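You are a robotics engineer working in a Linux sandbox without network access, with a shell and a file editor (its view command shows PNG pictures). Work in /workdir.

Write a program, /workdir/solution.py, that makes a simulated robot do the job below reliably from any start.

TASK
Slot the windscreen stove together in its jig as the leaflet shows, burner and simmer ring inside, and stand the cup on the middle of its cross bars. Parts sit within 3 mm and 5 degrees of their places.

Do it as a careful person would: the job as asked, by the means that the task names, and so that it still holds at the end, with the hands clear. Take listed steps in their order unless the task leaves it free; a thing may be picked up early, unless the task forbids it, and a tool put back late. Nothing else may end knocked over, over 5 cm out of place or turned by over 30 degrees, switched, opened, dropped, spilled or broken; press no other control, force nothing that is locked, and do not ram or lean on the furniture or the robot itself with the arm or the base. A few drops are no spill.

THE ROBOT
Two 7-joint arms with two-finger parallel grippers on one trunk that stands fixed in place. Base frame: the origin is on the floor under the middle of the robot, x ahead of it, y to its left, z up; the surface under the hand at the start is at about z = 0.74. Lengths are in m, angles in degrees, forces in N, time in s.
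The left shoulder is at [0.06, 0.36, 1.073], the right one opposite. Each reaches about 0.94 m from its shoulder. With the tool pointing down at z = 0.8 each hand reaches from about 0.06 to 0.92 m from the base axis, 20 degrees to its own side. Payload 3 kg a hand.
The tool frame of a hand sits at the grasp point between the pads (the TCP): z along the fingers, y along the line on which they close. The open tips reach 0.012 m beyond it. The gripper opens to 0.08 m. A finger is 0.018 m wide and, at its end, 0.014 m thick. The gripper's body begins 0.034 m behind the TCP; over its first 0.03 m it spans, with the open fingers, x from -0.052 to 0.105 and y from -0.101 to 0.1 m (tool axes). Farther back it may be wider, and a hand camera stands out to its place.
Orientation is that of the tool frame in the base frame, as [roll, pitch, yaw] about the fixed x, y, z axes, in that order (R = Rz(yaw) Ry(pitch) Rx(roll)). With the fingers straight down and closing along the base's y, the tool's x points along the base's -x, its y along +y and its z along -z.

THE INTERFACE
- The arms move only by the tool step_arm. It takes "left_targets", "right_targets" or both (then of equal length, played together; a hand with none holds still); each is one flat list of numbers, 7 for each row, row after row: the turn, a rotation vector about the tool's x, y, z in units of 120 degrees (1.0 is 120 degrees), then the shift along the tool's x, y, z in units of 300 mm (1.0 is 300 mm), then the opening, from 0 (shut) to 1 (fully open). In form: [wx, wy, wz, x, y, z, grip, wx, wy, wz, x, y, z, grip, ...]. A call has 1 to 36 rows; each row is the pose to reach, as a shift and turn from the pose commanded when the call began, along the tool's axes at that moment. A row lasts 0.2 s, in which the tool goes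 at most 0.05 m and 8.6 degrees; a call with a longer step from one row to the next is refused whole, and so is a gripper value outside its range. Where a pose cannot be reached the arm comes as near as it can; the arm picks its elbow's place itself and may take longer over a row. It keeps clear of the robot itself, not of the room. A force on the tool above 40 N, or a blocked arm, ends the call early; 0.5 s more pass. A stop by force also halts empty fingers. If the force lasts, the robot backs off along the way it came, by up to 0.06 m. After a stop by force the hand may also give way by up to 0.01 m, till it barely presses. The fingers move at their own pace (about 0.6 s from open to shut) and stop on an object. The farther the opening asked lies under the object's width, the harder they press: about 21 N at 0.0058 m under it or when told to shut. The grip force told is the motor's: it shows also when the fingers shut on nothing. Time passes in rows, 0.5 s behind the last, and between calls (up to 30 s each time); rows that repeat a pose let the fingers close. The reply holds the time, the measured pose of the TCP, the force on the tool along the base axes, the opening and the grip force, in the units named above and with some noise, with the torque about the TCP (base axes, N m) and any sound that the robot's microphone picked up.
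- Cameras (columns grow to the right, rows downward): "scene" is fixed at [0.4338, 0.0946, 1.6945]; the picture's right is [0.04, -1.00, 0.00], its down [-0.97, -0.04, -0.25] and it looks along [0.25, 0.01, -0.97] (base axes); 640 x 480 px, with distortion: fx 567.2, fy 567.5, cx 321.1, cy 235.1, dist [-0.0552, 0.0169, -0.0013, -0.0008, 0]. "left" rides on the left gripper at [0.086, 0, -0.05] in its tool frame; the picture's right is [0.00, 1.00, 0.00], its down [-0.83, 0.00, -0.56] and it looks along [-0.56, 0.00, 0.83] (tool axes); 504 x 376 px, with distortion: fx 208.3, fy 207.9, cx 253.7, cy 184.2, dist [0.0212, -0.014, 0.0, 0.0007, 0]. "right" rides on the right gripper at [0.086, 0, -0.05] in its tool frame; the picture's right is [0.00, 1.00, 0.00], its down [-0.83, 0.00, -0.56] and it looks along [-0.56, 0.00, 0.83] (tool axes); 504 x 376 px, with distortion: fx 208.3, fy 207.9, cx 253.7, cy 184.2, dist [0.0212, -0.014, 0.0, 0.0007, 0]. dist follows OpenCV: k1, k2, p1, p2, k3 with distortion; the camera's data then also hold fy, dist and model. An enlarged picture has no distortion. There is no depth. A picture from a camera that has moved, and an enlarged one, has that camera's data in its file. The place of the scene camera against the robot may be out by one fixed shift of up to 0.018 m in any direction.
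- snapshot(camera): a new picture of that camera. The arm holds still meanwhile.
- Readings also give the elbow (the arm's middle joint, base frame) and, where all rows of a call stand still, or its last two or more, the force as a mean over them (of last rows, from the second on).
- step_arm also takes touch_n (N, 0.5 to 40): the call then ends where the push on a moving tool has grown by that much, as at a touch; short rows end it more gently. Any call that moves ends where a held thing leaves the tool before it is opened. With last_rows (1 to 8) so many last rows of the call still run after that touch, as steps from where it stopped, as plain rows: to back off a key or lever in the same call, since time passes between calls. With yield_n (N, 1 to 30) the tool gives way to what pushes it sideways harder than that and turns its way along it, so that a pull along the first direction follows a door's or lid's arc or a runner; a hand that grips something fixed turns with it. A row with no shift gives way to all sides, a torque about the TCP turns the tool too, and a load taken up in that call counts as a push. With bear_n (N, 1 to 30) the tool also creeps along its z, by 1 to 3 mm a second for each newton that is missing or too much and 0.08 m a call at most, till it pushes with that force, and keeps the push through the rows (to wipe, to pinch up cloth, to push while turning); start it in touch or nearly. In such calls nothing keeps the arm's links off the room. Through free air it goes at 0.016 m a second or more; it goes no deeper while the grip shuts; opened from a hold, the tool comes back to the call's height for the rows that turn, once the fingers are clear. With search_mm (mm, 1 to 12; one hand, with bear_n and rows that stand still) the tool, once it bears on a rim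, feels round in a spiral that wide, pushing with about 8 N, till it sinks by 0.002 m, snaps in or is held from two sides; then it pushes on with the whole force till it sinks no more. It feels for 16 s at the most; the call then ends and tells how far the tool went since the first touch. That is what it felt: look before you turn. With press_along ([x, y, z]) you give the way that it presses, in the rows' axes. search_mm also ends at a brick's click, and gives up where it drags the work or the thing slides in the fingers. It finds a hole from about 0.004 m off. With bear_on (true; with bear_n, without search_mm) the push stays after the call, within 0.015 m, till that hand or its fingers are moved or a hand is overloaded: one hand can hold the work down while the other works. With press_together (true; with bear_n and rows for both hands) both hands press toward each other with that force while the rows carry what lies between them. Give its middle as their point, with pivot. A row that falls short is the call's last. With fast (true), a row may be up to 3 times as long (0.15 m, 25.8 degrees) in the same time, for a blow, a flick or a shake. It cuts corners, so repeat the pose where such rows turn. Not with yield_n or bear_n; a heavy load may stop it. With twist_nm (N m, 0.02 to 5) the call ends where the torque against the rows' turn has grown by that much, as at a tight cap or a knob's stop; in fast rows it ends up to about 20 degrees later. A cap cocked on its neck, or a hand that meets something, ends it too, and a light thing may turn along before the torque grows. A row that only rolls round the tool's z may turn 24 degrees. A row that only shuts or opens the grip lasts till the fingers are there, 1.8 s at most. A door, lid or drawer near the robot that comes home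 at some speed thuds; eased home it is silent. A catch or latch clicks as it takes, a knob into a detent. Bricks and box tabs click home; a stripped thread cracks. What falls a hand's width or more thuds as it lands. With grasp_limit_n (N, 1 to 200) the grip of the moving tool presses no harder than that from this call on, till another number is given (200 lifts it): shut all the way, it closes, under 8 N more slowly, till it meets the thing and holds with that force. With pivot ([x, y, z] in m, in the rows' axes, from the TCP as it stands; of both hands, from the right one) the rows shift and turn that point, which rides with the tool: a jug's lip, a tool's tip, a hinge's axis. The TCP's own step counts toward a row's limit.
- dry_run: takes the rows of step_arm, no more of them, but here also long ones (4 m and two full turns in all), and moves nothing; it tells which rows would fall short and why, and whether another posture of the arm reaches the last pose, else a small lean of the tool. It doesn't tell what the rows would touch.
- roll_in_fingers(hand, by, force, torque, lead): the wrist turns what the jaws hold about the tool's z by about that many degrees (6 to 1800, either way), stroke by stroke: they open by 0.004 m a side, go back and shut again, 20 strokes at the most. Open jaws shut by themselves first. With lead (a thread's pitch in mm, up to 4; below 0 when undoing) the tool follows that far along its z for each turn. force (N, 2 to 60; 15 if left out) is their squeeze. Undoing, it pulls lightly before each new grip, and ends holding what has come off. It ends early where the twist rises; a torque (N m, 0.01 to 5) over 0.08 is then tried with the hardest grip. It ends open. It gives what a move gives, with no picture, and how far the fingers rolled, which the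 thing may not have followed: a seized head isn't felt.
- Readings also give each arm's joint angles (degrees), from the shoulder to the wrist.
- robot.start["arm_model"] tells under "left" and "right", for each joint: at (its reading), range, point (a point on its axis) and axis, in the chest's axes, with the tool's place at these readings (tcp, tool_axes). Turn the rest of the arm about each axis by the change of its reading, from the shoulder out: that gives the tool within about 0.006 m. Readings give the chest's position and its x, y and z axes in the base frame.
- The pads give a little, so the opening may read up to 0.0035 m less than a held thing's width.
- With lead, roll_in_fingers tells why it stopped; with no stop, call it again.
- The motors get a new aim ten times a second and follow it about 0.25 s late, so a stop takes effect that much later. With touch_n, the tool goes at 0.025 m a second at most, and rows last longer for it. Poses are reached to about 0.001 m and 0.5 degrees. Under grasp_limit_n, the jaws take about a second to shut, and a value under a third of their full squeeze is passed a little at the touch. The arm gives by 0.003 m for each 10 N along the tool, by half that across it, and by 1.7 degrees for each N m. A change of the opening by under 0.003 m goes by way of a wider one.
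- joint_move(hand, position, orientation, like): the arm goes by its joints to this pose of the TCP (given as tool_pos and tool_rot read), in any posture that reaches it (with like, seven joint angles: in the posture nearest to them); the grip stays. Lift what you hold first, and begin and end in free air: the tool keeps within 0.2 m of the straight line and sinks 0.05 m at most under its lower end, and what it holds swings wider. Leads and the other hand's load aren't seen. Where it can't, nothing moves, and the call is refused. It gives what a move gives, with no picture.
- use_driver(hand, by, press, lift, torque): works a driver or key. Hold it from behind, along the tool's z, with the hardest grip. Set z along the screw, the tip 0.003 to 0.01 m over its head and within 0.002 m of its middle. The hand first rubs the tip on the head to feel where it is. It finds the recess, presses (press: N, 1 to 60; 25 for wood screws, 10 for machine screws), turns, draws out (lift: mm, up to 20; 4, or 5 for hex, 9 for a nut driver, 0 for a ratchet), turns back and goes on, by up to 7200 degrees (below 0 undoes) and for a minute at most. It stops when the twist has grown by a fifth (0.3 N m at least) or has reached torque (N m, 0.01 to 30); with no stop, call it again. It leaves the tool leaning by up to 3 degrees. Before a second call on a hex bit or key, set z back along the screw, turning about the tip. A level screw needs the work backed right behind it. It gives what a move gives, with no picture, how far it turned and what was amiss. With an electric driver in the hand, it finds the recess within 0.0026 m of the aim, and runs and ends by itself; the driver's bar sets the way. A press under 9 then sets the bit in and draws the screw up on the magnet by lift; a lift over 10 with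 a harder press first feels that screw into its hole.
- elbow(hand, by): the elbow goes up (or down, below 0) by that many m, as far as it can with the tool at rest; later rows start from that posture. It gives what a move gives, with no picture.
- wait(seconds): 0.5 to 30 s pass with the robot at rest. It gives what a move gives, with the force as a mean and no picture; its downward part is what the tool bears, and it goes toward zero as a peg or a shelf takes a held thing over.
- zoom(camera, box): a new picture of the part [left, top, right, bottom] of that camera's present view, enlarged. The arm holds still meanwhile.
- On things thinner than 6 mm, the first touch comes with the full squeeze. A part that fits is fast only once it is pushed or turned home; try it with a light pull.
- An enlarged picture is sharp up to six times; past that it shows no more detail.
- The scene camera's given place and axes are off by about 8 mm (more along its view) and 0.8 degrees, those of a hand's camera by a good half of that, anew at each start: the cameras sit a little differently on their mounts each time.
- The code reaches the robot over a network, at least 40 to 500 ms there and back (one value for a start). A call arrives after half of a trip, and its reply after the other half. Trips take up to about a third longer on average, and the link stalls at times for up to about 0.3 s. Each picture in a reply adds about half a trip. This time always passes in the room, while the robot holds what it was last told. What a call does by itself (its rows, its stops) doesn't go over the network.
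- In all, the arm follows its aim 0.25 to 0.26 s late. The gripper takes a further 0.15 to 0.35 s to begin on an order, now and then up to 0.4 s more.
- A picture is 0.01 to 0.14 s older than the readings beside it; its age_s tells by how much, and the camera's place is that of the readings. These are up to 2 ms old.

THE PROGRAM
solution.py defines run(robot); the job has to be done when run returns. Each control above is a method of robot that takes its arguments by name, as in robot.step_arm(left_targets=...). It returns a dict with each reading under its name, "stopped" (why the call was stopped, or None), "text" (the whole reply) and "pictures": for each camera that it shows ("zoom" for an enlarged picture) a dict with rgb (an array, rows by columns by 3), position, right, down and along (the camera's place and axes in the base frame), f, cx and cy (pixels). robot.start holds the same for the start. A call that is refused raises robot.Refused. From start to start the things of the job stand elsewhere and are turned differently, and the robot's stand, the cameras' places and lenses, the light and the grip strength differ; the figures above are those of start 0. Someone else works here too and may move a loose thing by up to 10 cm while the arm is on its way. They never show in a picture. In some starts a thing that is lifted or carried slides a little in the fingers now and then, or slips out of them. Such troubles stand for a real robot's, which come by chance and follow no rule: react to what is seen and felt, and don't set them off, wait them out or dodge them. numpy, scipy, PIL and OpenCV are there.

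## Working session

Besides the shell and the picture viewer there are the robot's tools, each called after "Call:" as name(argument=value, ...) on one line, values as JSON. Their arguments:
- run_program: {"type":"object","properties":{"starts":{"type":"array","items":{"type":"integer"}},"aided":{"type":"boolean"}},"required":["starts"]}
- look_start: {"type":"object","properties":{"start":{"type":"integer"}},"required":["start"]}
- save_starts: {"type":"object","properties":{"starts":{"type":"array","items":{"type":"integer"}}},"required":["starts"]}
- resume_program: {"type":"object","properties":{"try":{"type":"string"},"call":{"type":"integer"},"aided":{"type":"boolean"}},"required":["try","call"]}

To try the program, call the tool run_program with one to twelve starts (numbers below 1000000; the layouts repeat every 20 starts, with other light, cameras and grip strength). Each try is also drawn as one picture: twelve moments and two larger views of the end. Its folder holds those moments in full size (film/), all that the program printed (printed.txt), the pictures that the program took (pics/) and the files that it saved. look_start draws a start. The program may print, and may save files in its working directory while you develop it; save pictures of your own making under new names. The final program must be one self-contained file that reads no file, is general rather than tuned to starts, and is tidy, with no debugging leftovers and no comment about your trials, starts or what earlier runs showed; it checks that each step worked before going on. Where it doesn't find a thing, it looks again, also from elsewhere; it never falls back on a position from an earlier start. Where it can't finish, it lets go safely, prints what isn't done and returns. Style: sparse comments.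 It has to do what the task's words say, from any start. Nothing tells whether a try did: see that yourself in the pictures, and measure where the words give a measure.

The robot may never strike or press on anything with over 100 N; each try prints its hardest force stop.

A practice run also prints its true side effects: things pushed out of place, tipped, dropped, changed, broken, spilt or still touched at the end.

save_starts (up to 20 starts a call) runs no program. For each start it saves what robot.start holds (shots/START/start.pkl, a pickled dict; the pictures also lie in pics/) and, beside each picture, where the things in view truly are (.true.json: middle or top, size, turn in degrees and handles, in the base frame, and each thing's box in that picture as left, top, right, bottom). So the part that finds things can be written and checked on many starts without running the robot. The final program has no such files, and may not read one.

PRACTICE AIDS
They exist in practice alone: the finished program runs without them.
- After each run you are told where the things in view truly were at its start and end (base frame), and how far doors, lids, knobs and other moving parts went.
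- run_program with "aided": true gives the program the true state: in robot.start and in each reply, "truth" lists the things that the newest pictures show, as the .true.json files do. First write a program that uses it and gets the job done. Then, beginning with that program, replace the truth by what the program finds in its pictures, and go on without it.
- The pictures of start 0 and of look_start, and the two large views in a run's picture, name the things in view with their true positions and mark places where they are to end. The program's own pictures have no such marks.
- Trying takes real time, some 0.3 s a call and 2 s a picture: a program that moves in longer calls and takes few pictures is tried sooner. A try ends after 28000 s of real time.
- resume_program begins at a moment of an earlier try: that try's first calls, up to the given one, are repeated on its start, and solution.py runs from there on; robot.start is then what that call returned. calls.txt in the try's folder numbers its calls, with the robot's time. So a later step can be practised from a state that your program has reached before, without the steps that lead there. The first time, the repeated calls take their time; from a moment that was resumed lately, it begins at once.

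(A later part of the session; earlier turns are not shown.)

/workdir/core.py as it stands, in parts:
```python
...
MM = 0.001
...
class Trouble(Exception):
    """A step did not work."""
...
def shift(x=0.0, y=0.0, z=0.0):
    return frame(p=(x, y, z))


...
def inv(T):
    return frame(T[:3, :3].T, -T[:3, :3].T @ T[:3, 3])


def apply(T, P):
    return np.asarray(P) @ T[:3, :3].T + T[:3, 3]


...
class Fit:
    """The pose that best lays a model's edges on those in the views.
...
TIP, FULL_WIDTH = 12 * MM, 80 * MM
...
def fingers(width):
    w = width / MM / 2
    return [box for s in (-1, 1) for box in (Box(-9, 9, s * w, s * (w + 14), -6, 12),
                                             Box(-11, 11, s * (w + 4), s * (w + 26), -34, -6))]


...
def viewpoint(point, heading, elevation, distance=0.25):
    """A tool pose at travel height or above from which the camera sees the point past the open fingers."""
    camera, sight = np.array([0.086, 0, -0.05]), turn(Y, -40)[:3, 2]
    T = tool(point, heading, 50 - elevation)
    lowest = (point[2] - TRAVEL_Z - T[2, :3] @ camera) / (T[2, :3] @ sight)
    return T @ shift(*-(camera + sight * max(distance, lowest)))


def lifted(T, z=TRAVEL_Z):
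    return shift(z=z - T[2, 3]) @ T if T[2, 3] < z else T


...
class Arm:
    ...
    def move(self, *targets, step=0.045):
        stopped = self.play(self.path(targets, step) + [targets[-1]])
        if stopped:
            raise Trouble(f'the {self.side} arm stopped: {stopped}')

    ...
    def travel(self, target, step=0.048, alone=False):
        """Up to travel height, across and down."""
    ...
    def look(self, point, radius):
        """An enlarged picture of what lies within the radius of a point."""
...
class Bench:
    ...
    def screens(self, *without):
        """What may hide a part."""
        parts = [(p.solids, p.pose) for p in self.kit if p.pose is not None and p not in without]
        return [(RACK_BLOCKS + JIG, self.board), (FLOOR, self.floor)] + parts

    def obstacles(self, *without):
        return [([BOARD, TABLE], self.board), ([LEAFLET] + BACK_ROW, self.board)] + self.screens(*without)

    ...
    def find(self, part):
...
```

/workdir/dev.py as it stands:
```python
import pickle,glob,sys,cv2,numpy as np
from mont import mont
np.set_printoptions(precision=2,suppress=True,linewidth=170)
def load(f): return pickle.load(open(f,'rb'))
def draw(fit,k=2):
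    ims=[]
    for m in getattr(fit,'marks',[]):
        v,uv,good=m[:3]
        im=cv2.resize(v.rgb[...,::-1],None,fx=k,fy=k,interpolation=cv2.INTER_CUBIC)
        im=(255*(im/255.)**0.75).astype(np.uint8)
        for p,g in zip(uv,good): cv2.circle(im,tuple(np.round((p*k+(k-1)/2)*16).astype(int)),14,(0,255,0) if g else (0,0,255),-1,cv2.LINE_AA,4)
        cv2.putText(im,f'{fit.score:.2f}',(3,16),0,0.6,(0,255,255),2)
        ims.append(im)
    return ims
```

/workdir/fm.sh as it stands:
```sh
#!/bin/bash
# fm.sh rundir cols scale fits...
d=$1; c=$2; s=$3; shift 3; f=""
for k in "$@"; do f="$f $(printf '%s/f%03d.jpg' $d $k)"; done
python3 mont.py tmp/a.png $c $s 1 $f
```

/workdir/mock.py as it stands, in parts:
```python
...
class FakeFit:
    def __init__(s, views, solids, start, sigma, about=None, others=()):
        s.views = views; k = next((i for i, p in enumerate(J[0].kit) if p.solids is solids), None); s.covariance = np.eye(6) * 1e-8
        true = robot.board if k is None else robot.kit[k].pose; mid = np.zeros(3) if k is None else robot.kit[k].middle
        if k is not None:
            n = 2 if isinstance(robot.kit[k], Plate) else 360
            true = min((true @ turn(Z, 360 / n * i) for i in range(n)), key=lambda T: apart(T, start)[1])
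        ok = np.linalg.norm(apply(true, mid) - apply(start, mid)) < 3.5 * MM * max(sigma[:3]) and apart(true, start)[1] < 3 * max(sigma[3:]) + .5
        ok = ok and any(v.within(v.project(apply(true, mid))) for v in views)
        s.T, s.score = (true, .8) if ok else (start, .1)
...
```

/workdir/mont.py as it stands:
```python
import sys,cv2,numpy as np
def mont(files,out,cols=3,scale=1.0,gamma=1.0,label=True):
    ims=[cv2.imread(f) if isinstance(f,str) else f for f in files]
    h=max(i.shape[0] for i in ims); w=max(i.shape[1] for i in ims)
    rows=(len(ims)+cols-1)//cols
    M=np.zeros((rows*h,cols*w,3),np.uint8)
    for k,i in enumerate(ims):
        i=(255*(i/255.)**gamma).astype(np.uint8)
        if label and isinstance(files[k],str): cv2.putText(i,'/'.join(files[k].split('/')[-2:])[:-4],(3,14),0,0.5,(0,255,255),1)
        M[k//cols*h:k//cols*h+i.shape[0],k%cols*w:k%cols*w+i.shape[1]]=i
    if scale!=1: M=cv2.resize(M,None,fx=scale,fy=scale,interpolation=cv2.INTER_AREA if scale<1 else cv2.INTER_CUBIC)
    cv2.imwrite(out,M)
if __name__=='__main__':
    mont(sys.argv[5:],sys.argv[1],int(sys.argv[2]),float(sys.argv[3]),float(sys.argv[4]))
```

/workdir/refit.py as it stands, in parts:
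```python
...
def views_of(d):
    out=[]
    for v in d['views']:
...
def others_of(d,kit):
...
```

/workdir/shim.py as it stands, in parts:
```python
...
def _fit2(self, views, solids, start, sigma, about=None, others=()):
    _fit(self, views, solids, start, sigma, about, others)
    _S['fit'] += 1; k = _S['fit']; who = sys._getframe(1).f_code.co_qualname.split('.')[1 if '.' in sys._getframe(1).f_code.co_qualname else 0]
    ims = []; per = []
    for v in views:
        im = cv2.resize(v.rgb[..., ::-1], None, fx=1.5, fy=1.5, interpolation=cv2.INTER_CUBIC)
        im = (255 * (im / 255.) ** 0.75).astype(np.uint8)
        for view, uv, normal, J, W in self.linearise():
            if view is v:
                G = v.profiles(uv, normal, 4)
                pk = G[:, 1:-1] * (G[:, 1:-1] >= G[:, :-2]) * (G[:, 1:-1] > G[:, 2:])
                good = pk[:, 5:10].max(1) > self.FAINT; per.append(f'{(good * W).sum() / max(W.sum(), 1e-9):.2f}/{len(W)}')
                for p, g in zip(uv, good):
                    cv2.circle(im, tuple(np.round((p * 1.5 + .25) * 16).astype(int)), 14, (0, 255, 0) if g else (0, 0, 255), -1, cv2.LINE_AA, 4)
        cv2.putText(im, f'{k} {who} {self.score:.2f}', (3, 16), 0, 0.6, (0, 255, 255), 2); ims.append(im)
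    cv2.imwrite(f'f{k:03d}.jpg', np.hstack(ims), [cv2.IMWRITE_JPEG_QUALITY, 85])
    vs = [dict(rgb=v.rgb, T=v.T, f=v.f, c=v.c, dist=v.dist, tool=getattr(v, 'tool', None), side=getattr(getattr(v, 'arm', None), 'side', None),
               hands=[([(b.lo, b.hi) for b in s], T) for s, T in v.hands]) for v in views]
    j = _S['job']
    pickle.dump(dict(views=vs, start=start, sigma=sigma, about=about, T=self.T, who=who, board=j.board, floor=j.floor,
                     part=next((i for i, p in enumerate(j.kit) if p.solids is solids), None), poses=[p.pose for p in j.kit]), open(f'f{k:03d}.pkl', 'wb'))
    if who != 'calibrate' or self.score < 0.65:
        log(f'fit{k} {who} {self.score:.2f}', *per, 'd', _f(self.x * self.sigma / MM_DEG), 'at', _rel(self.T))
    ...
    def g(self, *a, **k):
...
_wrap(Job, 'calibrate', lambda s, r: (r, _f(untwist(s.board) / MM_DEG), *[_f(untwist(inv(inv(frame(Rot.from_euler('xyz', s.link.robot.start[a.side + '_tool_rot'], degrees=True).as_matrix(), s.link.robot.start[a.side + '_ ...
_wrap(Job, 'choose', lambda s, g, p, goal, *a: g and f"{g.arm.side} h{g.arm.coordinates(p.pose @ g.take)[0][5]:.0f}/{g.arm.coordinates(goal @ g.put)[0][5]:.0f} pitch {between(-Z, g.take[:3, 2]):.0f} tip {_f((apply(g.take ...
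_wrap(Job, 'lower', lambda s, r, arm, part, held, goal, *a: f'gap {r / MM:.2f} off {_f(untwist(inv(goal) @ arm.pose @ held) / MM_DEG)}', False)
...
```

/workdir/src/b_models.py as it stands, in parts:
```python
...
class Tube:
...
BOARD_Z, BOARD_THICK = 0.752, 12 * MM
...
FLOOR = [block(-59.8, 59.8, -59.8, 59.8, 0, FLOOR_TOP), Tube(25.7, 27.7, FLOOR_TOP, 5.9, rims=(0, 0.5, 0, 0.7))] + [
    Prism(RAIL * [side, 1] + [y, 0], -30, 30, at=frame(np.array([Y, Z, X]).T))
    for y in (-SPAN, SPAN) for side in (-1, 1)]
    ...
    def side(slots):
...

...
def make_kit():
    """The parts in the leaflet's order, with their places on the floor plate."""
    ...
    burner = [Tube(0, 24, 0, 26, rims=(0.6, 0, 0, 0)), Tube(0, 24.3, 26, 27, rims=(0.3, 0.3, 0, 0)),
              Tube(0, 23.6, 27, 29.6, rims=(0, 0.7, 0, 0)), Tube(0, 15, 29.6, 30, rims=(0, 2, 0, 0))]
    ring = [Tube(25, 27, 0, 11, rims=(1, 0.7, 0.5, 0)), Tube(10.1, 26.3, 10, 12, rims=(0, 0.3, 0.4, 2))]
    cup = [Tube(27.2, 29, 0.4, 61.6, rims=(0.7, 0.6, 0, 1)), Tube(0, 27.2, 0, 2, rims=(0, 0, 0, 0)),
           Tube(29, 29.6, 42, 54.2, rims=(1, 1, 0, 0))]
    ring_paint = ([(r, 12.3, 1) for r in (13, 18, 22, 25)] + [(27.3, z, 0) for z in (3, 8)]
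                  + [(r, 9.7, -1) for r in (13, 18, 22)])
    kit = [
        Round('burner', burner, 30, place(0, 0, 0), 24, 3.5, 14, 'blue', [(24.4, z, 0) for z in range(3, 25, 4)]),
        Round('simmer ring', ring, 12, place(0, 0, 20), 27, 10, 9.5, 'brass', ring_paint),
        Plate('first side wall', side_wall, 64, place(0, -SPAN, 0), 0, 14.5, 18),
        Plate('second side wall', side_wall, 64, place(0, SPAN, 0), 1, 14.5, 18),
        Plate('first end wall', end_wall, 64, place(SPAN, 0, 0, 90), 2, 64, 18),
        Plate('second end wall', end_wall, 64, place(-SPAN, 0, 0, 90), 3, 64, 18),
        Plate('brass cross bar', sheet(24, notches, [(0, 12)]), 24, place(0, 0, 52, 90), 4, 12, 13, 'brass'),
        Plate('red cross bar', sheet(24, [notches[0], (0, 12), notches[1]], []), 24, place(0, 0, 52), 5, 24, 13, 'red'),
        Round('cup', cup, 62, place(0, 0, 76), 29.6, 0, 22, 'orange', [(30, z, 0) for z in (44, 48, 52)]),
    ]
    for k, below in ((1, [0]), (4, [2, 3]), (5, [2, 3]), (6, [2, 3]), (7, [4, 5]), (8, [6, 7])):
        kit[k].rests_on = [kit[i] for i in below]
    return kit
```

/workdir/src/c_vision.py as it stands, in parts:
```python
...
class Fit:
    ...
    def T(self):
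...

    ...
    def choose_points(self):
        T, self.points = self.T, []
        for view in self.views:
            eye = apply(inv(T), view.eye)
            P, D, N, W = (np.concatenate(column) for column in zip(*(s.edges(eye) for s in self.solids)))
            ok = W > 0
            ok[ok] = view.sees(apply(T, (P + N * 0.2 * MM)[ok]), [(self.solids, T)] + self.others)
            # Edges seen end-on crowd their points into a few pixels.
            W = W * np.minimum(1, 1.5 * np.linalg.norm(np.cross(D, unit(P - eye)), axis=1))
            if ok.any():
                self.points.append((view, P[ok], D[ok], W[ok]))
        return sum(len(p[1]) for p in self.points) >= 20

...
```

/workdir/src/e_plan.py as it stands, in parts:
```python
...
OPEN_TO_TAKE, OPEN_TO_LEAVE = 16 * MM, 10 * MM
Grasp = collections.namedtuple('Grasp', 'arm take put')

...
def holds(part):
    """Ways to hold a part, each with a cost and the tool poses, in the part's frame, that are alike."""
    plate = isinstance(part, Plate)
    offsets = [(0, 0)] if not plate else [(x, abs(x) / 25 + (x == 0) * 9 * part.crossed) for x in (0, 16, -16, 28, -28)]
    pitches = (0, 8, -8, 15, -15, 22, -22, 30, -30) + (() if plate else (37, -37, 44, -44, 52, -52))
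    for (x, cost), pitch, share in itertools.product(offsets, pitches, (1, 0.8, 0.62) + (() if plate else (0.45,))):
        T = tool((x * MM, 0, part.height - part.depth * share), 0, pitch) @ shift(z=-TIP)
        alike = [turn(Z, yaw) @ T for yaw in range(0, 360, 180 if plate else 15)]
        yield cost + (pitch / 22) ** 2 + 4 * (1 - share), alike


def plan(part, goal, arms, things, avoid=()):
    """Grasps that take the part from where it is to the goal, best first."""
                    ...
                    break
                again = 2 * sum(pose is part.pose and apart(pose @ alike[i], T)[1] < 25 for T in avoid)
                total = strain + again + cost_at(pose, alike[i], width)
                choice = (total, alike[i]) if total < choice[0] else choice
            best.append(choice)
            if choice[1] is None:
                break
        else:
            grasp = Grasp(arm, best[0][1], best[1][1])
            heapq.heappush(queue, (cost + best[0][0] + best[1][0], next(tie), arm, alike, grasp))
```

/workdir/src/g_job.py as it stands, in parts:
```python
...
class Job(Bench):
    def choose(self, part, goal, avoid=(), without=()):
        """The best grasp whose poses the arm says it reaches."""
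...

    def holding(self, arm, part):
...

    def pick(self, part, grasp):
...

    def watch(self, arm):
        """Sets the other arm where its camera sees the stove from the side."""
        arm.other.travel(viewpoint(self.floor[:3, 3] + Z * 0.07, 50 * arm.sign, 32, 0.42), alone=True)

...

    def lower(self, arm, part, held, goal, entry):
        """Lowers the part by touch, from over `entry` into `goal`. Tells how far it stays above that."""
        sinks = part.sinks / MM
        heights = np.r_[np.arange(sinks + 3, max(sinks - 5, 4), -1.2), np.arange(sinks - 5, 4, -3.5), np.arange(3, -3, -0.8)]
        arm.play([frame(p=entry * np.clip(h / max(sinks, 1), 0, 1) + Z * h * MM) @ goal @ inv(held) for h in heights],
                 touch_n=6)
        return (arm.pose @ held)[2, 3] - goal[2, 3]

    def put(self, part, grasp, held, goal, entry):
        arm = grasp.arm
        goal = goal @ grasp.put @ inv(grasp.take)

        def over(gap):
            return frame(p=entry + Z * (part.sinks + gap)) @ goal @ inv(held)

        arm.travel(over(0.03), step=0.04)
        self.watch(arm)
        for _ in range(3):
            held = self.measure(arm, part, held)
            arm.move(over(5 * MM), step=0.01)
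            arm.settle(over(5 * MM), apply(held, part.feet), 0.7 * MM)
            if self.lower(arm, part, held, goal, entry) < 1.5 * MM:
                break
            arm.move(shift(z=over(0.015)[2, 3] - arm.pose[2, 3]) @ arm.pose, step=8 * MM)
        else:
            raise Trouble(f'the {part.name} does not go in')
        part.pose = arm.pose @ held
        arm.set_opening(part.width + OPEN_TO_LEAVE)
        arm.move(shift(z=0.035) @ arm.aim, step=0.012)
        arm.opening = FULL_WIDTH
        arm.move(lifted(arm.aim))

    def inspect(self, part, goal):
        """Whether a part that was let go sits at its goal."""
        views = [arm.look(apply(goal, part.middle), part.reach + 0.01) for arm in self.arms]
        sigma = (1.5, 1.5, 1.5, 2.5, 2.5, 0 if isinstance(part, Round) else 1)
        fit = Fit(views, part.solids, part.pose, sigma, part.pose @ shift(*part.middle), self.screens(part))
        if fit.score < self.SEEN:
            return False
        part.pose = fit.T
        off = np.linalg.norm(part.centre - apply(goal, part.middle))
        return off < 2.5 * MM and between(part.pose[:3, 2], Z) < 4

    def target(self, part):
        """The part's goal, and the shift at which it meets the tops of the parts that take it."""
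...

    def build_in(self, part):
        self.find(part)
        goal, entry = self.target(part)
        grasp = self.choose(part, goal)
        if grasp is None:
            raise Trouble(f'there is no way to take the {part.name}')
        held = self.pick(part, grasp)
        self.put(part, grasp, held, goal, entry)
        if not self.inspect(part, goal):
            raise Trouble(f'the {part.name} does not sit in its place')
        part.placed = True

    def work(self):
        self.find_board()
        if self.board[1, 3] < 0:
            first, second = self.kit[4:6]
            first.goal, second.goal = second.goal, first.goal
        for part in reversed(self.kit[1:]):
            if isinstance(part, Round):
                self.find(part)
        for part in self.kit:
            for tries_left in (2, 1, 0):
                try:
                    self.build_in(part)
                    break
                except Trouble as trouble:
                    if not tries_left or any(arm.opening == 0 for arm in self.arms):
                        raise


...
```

```bash
cd /workdir && cat > t16.py <<'EOF'
from refit import *
kit=make_kit()
for run in ('014_start10','014_start3'):
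    for f in sorted(glob.glob(f'runs/{run}/f*.pkl')):
        d=load(f)
        if d['who'] in('measure','inspect') and d['part']<4:
            p=kit[d['part']]; vs=views_of(d); o=[]
            ref=d['about'] if d['who']=='measure' else d['floor']
            def fit():
                F=Fit(vs,p.solids,d['T'],(1,1,1,1,1,1),d['about'],others_of(d,kit)); return f"{(apply(inv(ref)@F.T,Z*(p.height-.006))/MM).round(2)} {F.score:.2f}"
            a=fit(); c=apply(d['T'],p.middle)
            for v in vs:
                F=Fit([v],FLOOR,d['floor'],(.4,.4,.4,.1,.1,.1),v.T,others_of(d,kit)[2:]+[(p.solids,d['T'])])
                n=sum(len(q[1]) for q in F.points); C=d['floor']@inv(F.T)
                o.append(f"{v.side[0]} {F.score:.2f}/{n} {((apply(C,c)-c)/MM).round(2)}")
                if F.score>.5: v.T=C@v.T
            print(d['who'][0],p.name[:6].ljust(6),a,'->',fit(),*o,sep=' | ')
EOF
python3 t16.py;  ./fm.sh runs/014_start10 1 0.8 22 29 30
```

```text
m | burner | [ 1.34 -0.19  3.91] 0.75 | -> | [0.99 0.05 3.9 ] 0.77 | l 0.90/187 [0.23 0.02 0.14] | r 0.84/449 [ 0.04 -0.57  0.14]
m | burner | [ 1.12 -0.08  4.  ] 0.68 | -> | [ 1.09 -0.34  4.07] 0.81 | l 0.78/180 [-0.21 -0.01  0.01] | r 0.79/445 [-0.7  -0.46 -0.38]
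i | burner | [ 0.21 -0.94 27.3 ] 0.75 | -> | [-0.03 -0.63 26.57] 0.82 | l 0.87/289 [-0.33  0.71  0.07] | r 0.82/716 [-0.76 -0.27 -0.25]
m | simmer | [ 1.45 -0.13  7.8 ] 0.68 | -> | [ 1.25 -0.27  8.05] 0.80 | l 0.94/91 [-0.    0.14  0.01] | r 0.91/356 [-0.58 -0.06 -0.42]
m | simmer | [ 1.6  -0.05  7.79] 0.72 | -> | [ 1.41 -0.19  8.2 ] 0.86 | l 0.95/102 [ 0.14  0.2  -0.12] | r 0.85/420 [-0.71 -0.22 -0.31]
i | simmer | [-0.76 -0.81 29.1 ] 0.75 | -> | [-0.97 -0.67 28.49] 0.70 | l 0.90/250 [-0.18  0.41  0.23] | r 0.81/655 [-0.73 -0.22 -0.29]
m | first  | [-0.45 -0.26  0.24] 0.86 | -> | [-0.16  0.02  0.49] 0.87 | l 0.94/573 [-0.28  0.37  0.3 ] | r 0.81/571 [-0.55  0.11 -0.07]
i | first  | [  1.65 -44.39  61.03] 0.89 | -> | [  1.28 -44.15  60.72] 0.89 | l 0.96/654 [-0.72  0.29  0.02] | r 0.67/527 [-0.64 -0.   -0.03]
m | second | [ 0.7  -0.28 -0.97] 0.84 | -> | [ 1.01  0.07 -0.75] 0.85 | l 0.95/459 [-0.15  0.4   0.1 ] | r 0.93/177 [-0.44  0.25 -0.11]
i | second | [ 0.22 44.25 60.99] 0.82 | -> | [-0.08 44.13 60.49] 0.82 | l 0.89/458 [-0.39 -0.14  0.  ] | r 0.64/263 [-0.44 -0.28 -0.41]
m | burner | [0.98 0.56 3.85] 0.77 | -> | [0.86 0.21 3.96] 0.85 | l 0.87/447 [-0.33  0.4  -0.21] | r 0.93/171 [ 0.36 -0.11 -0.09]
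i | burner | [ 0.94  0.6  27.34] 0.79 | -> | [ 0.81  0.37 26.75] 0.86 | l 0.81/717 [-0.61  0.5  -0.09] | r 0.93/290 [-0.17 -0.4  -0.31]
m | simmer | [1.11 0.37 8.19] 0.80 | -> | [ 0.96 -0.37  8.4 ] 0.85 | l 0.94/135 [-0.76 -0.33 -0.07] | r 0.90/357 [-0.28 -0.37 -0.25]
i | simmer | [ 0.89 -1.15 28.85] 0.80 | -> | [ 0.4  -0.93 28.39] 0.75 | l 0.92/340 [-0.56  0.33  0.  ] | r 0.83/660 [-0.74 -0.26 -0.05]
m | first  | [-3.76  0.36  1.65] 0.94 | -> | [-3.15  0.1   1.76] 0.94 | l 0.92/451 [-0.43 -0.33  0.09] | r 0.84/573 [-0.63 -0.32 -0.24]
i | first  | [  1.18 -46.11  60.53] 0.93 | -> | [  0.15 -46.06  60.56] 0.94 | l 0.89/535 [-0.63  0.03 -0.18] | r 0.73/533 [-1.05  0.11 -0.02]
m | second | [-2.64  0.38  0.49] 0.94 | -> | [-1.71  0.47  0.43] 0.95 | l 0.87/353 [-0.12  0.03  0.29] | r 0.95/175 [-0.78  0.4  -0.23]
i | second | [-0.53 45.33 60.56] 0.89 | -> | [-2.44 44.82 61.7 ] 0.87 | l 0.79/398 [-0.22 -0.71 -0.02] | r 0.77/256 [-1.14  0.9   0.18]
```

View /workdir/tmp/a.png

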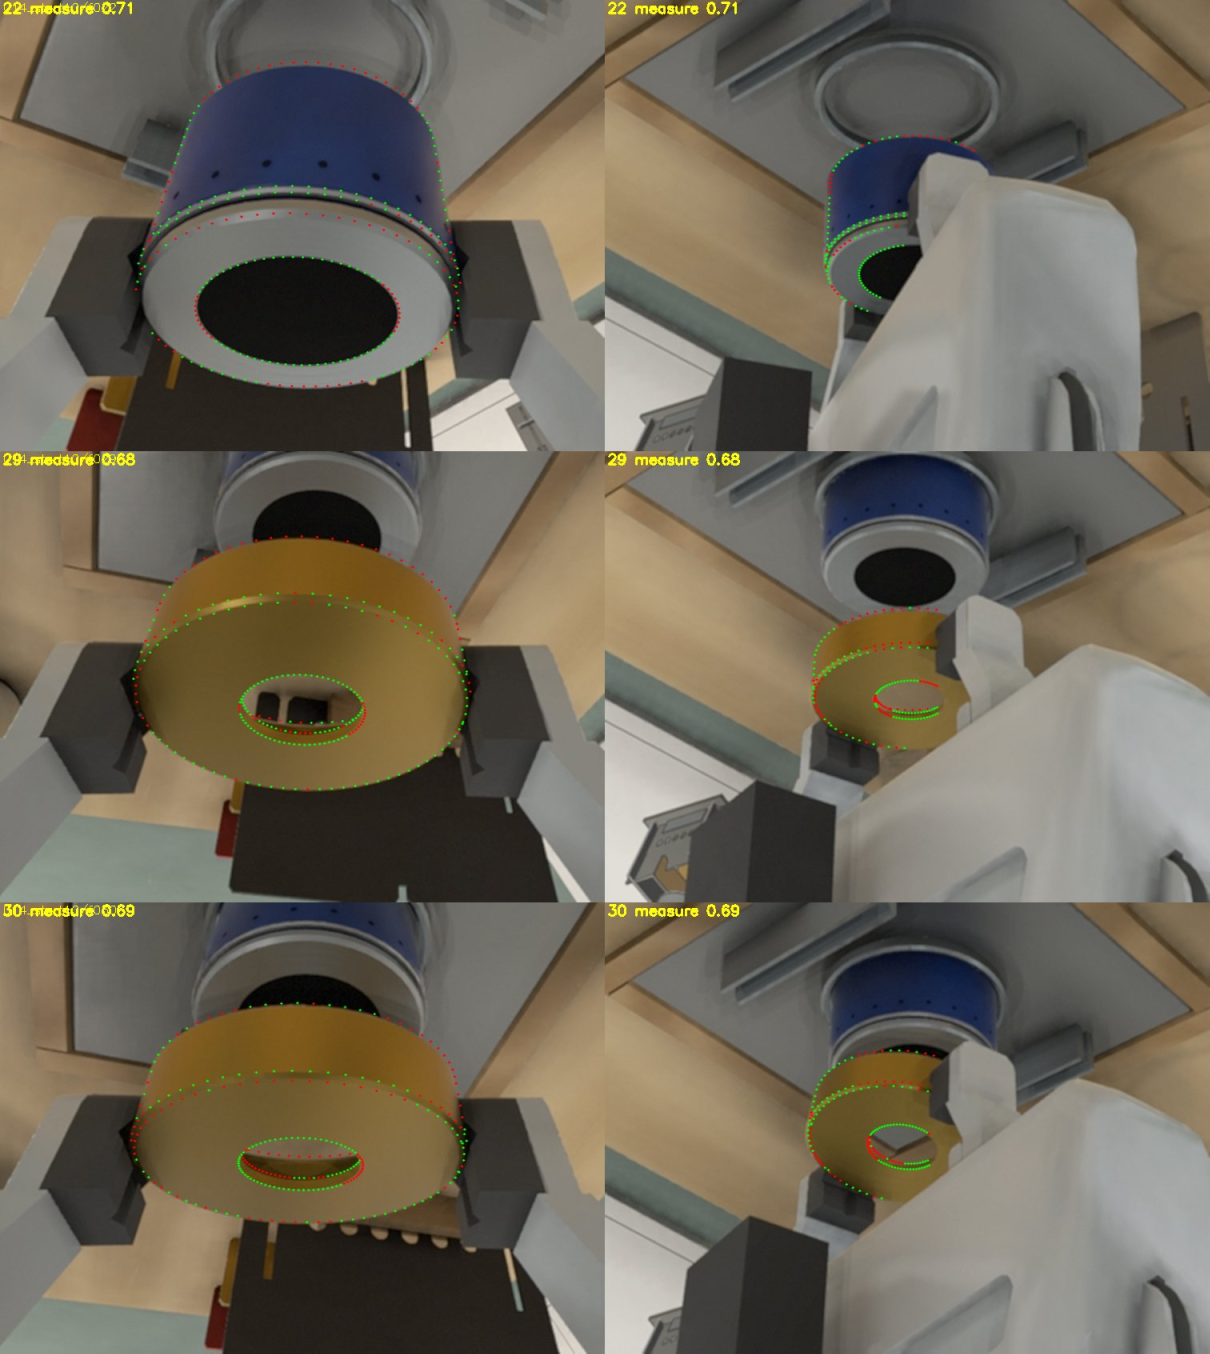

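```bash
cd /workdir && python3 - <<'EOF'
s=open('src/b_models.py').read()
s=s.replace("24, 3.5, 14, 'blue'","24, 3.5, 22, 'blue'").replace("14.5, 18)","14.5, 28)").replace("64, 18)","64, 28)").replace("29.6, 0, 22,","29.6, 0, 32,")
s=s.replace("12, 13, 'brass'","12, 13.5, 'brass'").replace("24, 13, 'red'","24, 13.5, 'red'")
open('src/b_models.py','w').write(s)
s=open('src/e_plan.py').read()
s=s.replace("(1, 0.8, 0.62) + (() if plate else (0.45,))","(1, 0.8, 0.62, 0.45)")
s=s.replace("4 * (1 - share), alike","6 * (1 - share), alike")
open('src/e_plan.py','w').write(s)

s=open('src/g_job.py').read()
a=s.index("    def watch("); b=s.index("    def lower(")
s=s[:a]+'''    def watch(self, arm, point):
        """Sets the other arm where its camera sees a place from the side."""
        arm.other.travel(viewpoint(point + Z * 0.07, 50 * arm.sign, 32, 0.42), alone=True)

    def both_views(self, part, T):
        """The part from both hands; while the floor plate lies open, the views are lined up on it."""
        views = [arm.look(apply(T, part.middle), part.reach + 0.01) for arm in self.arms]
        if not any(p.placed and isinstance(p, Plate) for p in self.kit):
            others = self.screens(part)[2:] + [(part.solids, T)]
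            for view in views:
                fit = Fit([view], FLOOR, self.floor, (0.4, 0.4, 0.4, 0.1, 0.1, 0.1), view.T, others)
                if fit.score > 0.65 and fit.count > 80:
                    view.T = self.floor @ inv(fit.T) @ view.T
        return views

    def measure(self, arm, part, held):
        """How the part sits in the fingers."""
        if self.holding(arm, part):
            views, fits = self.both_views(part, arm.pose @ held), []
            for spread in (2, 9):
                sigma = (spread, 0.5, spread, 0.7, 1.5 * spread, 0.5)
                fits.append(Fit(views, part.solids, arm.pose @ held, sigma, arm.pose, self.screens(part)))
                if fits[-1].score > 0.65:
                    break
            fit = max(fits, key=lambda f: f.score)
            if fit.score > self.SEEN:
                return inv(arm.pose) @ fit.T
        raise Trouble(f'the {part.name} is not in the fingers as it should be')

'''+s[b:]
s=s.replace("def lower(self, arm, part, held, goal, entry):","def lower(self, arm, part, held, goal, entry, sinks):").replace("        sinks = part.sinks / MM\n","        sinks /= MM\n")
s=s.replace("def put(self, part, grasp, held, goal, entry):","def put(self, part, grasp, held, goal, entry=np.zeros(3), sinks=0.0):")
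s=s.replace("Z * (part.sinks + gap))","Z * (sinks + gap))").replace("self.watch(arm)\n        for _ in range(3):","self.watch(arm, goal[:3, 3] * [1, 1, 0] + Z * BOARD_Z)\n        for _ in range(5):")
s=s.replace("self.lower(arm, part, held, goal, entry) < 1.5","self.lower(arm, part, held, goal, entry, sinks) < 2")
s=s.replace("        views = [arm.look(apply(goal, part.middle), part.reach + 0.01) for arm in self.arms]\n","        views = self.both_views(part, part.pose)\n")
a=s.index("    def build_in("); b=s.index("    def work(")
s=s[:a]+'''    def free_spots(self, part, *busy):
        """Level places on the board for a part, the farthest from everything first."""
        others = np.concatenate([apply(p.pose, p.points[::8]) for p in self.kit if p is not part] + [[P] for P in busy])
        spots = [self.board @ shift(x, y) for x in (-0.095, -0.06) for y in np.arange(-0.21, 0.22, 0.035) if abs(y) > 0.13]
        return sorted(spots, key=lambda T: -np.linalg.norm(others - T[:3, 3], axis=1).min())

    def set_aside(self, part, *busy):
        self.find(part)
        for spot in self.free_spots(part, *busy)[:4]:
            grasp = self.choose(part, spot)
            if grasp:
                return self.put(part, grasp, self.pick(part, grasp), spot)
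        raise Trouble(f'the {part.name} is in the way')

    def build_in(self, part):
        self.find(part)
        goal, entry = self.target(part)
        grasp = self.choose(part, goal)
        if grasp is None or grasp.cost > 6:
            loose = [p for p in self.kit if isinstance(p, Round) and not p.placed and p is not part]
            for other in sorted(loose, key=lambda p: np.linalg.norm(p.centre - part.centre)):
                easier = next(plan(part, goal, self.arms, self.obstacles(part, other)), None)
                if easier and (grasp is None or easier.cost < grasp.cost - 2):
                    self.set_aside(other, part.centre, goal[:3, 3])
                    return self.build_in(part)
        if grasp is None:
            raise Trouble(f'there is no way to take the {part.name}')
        self.put(part, grasp, self.pick(part, grasp), goal, entry, part.sinks)
        if not self.inspect(part, goal):
            raise Trouble(f'the {part.name} does not sit in its place')
        part.placed = True

'''+s[b:]
s=s.replace("if not tries_left or any(arm.opening == 0 for arm in self.arms):\n                        raise","""if not tries_left or any(arm.opening == 0 and self.holding(arm, part) for arm in self.arms):
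                        raise
                    for arm in self.arms:
                        arm.move(lifted(arm.aim), step=0.02)
                        arm.opening = FULL_WIDTH""")
open('src/g_job.py','w').write(s)
s=open('src/e_plan.py').read()
s=s.replace("'arm take put'","'arm take put cost'")
s=s.replace("""            grasp = Grasp(arm, best[0][1], best[1][1])
            heapq.heappush(queue, (cost + best[0][0] + best[1][0], next(tie), arm, alike, grasp))""","""            grasp = Grasp(arm, best[0][1], best[1][1], cost + best[0][0] + best[1][0])
            heapq.heappush(queue, (grasp.cost, next(tie), arm, alike, grasp))""")
open('src/e_plan.py','w').write(s)
s=open('src/c_vision.py').read()
s=s.replace("        return sum(len(p[1]) for p in self.points) >= 20","        self.count = sum(len(p[1]) for p in self.points)\n        return self.count >= 20")
open('src/c_vision.py','w').write(s)
s=open('mock.py').read()
s=s.replace("s.views = views;","s.views = views; s.count = 0;")
open('mock.py','w').write(s)
s=open('shim.py').read()
s=s.replace("if who != 'calibrate' or self.score < 0.65:","if who not in ('calibrate', 'both_views') or (who == 'calibrate' and self.score < 0.65):")
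s=s.replace("    _S['fit'] += 1; k","    if sys._getframe(1).f_code.co_name == 'both_views': return\n    _S['fit'] += 1; k")
s=s.replace("""/ MM)}", False)""","""/ MM)} cost {g.cost:.1f}", False)""")
open('shim.py','w').write(s)
EOF
./build.sh dev; (python3 mock.py 1 & python3 mock.py 2; wait)
```

```text
calls 163 pics 82 sim 366 real 42 off [0.1, 0.1, 0.4, 0.6, 0.2, 0.4, 0.2, 0.2, 0.1]
calls 162 pics 82 sim 366 real 44 off [0.4, 0.6, 0.3, 0.3, 0.3, 0.2, 0.2, 0.1, 0.1]
```

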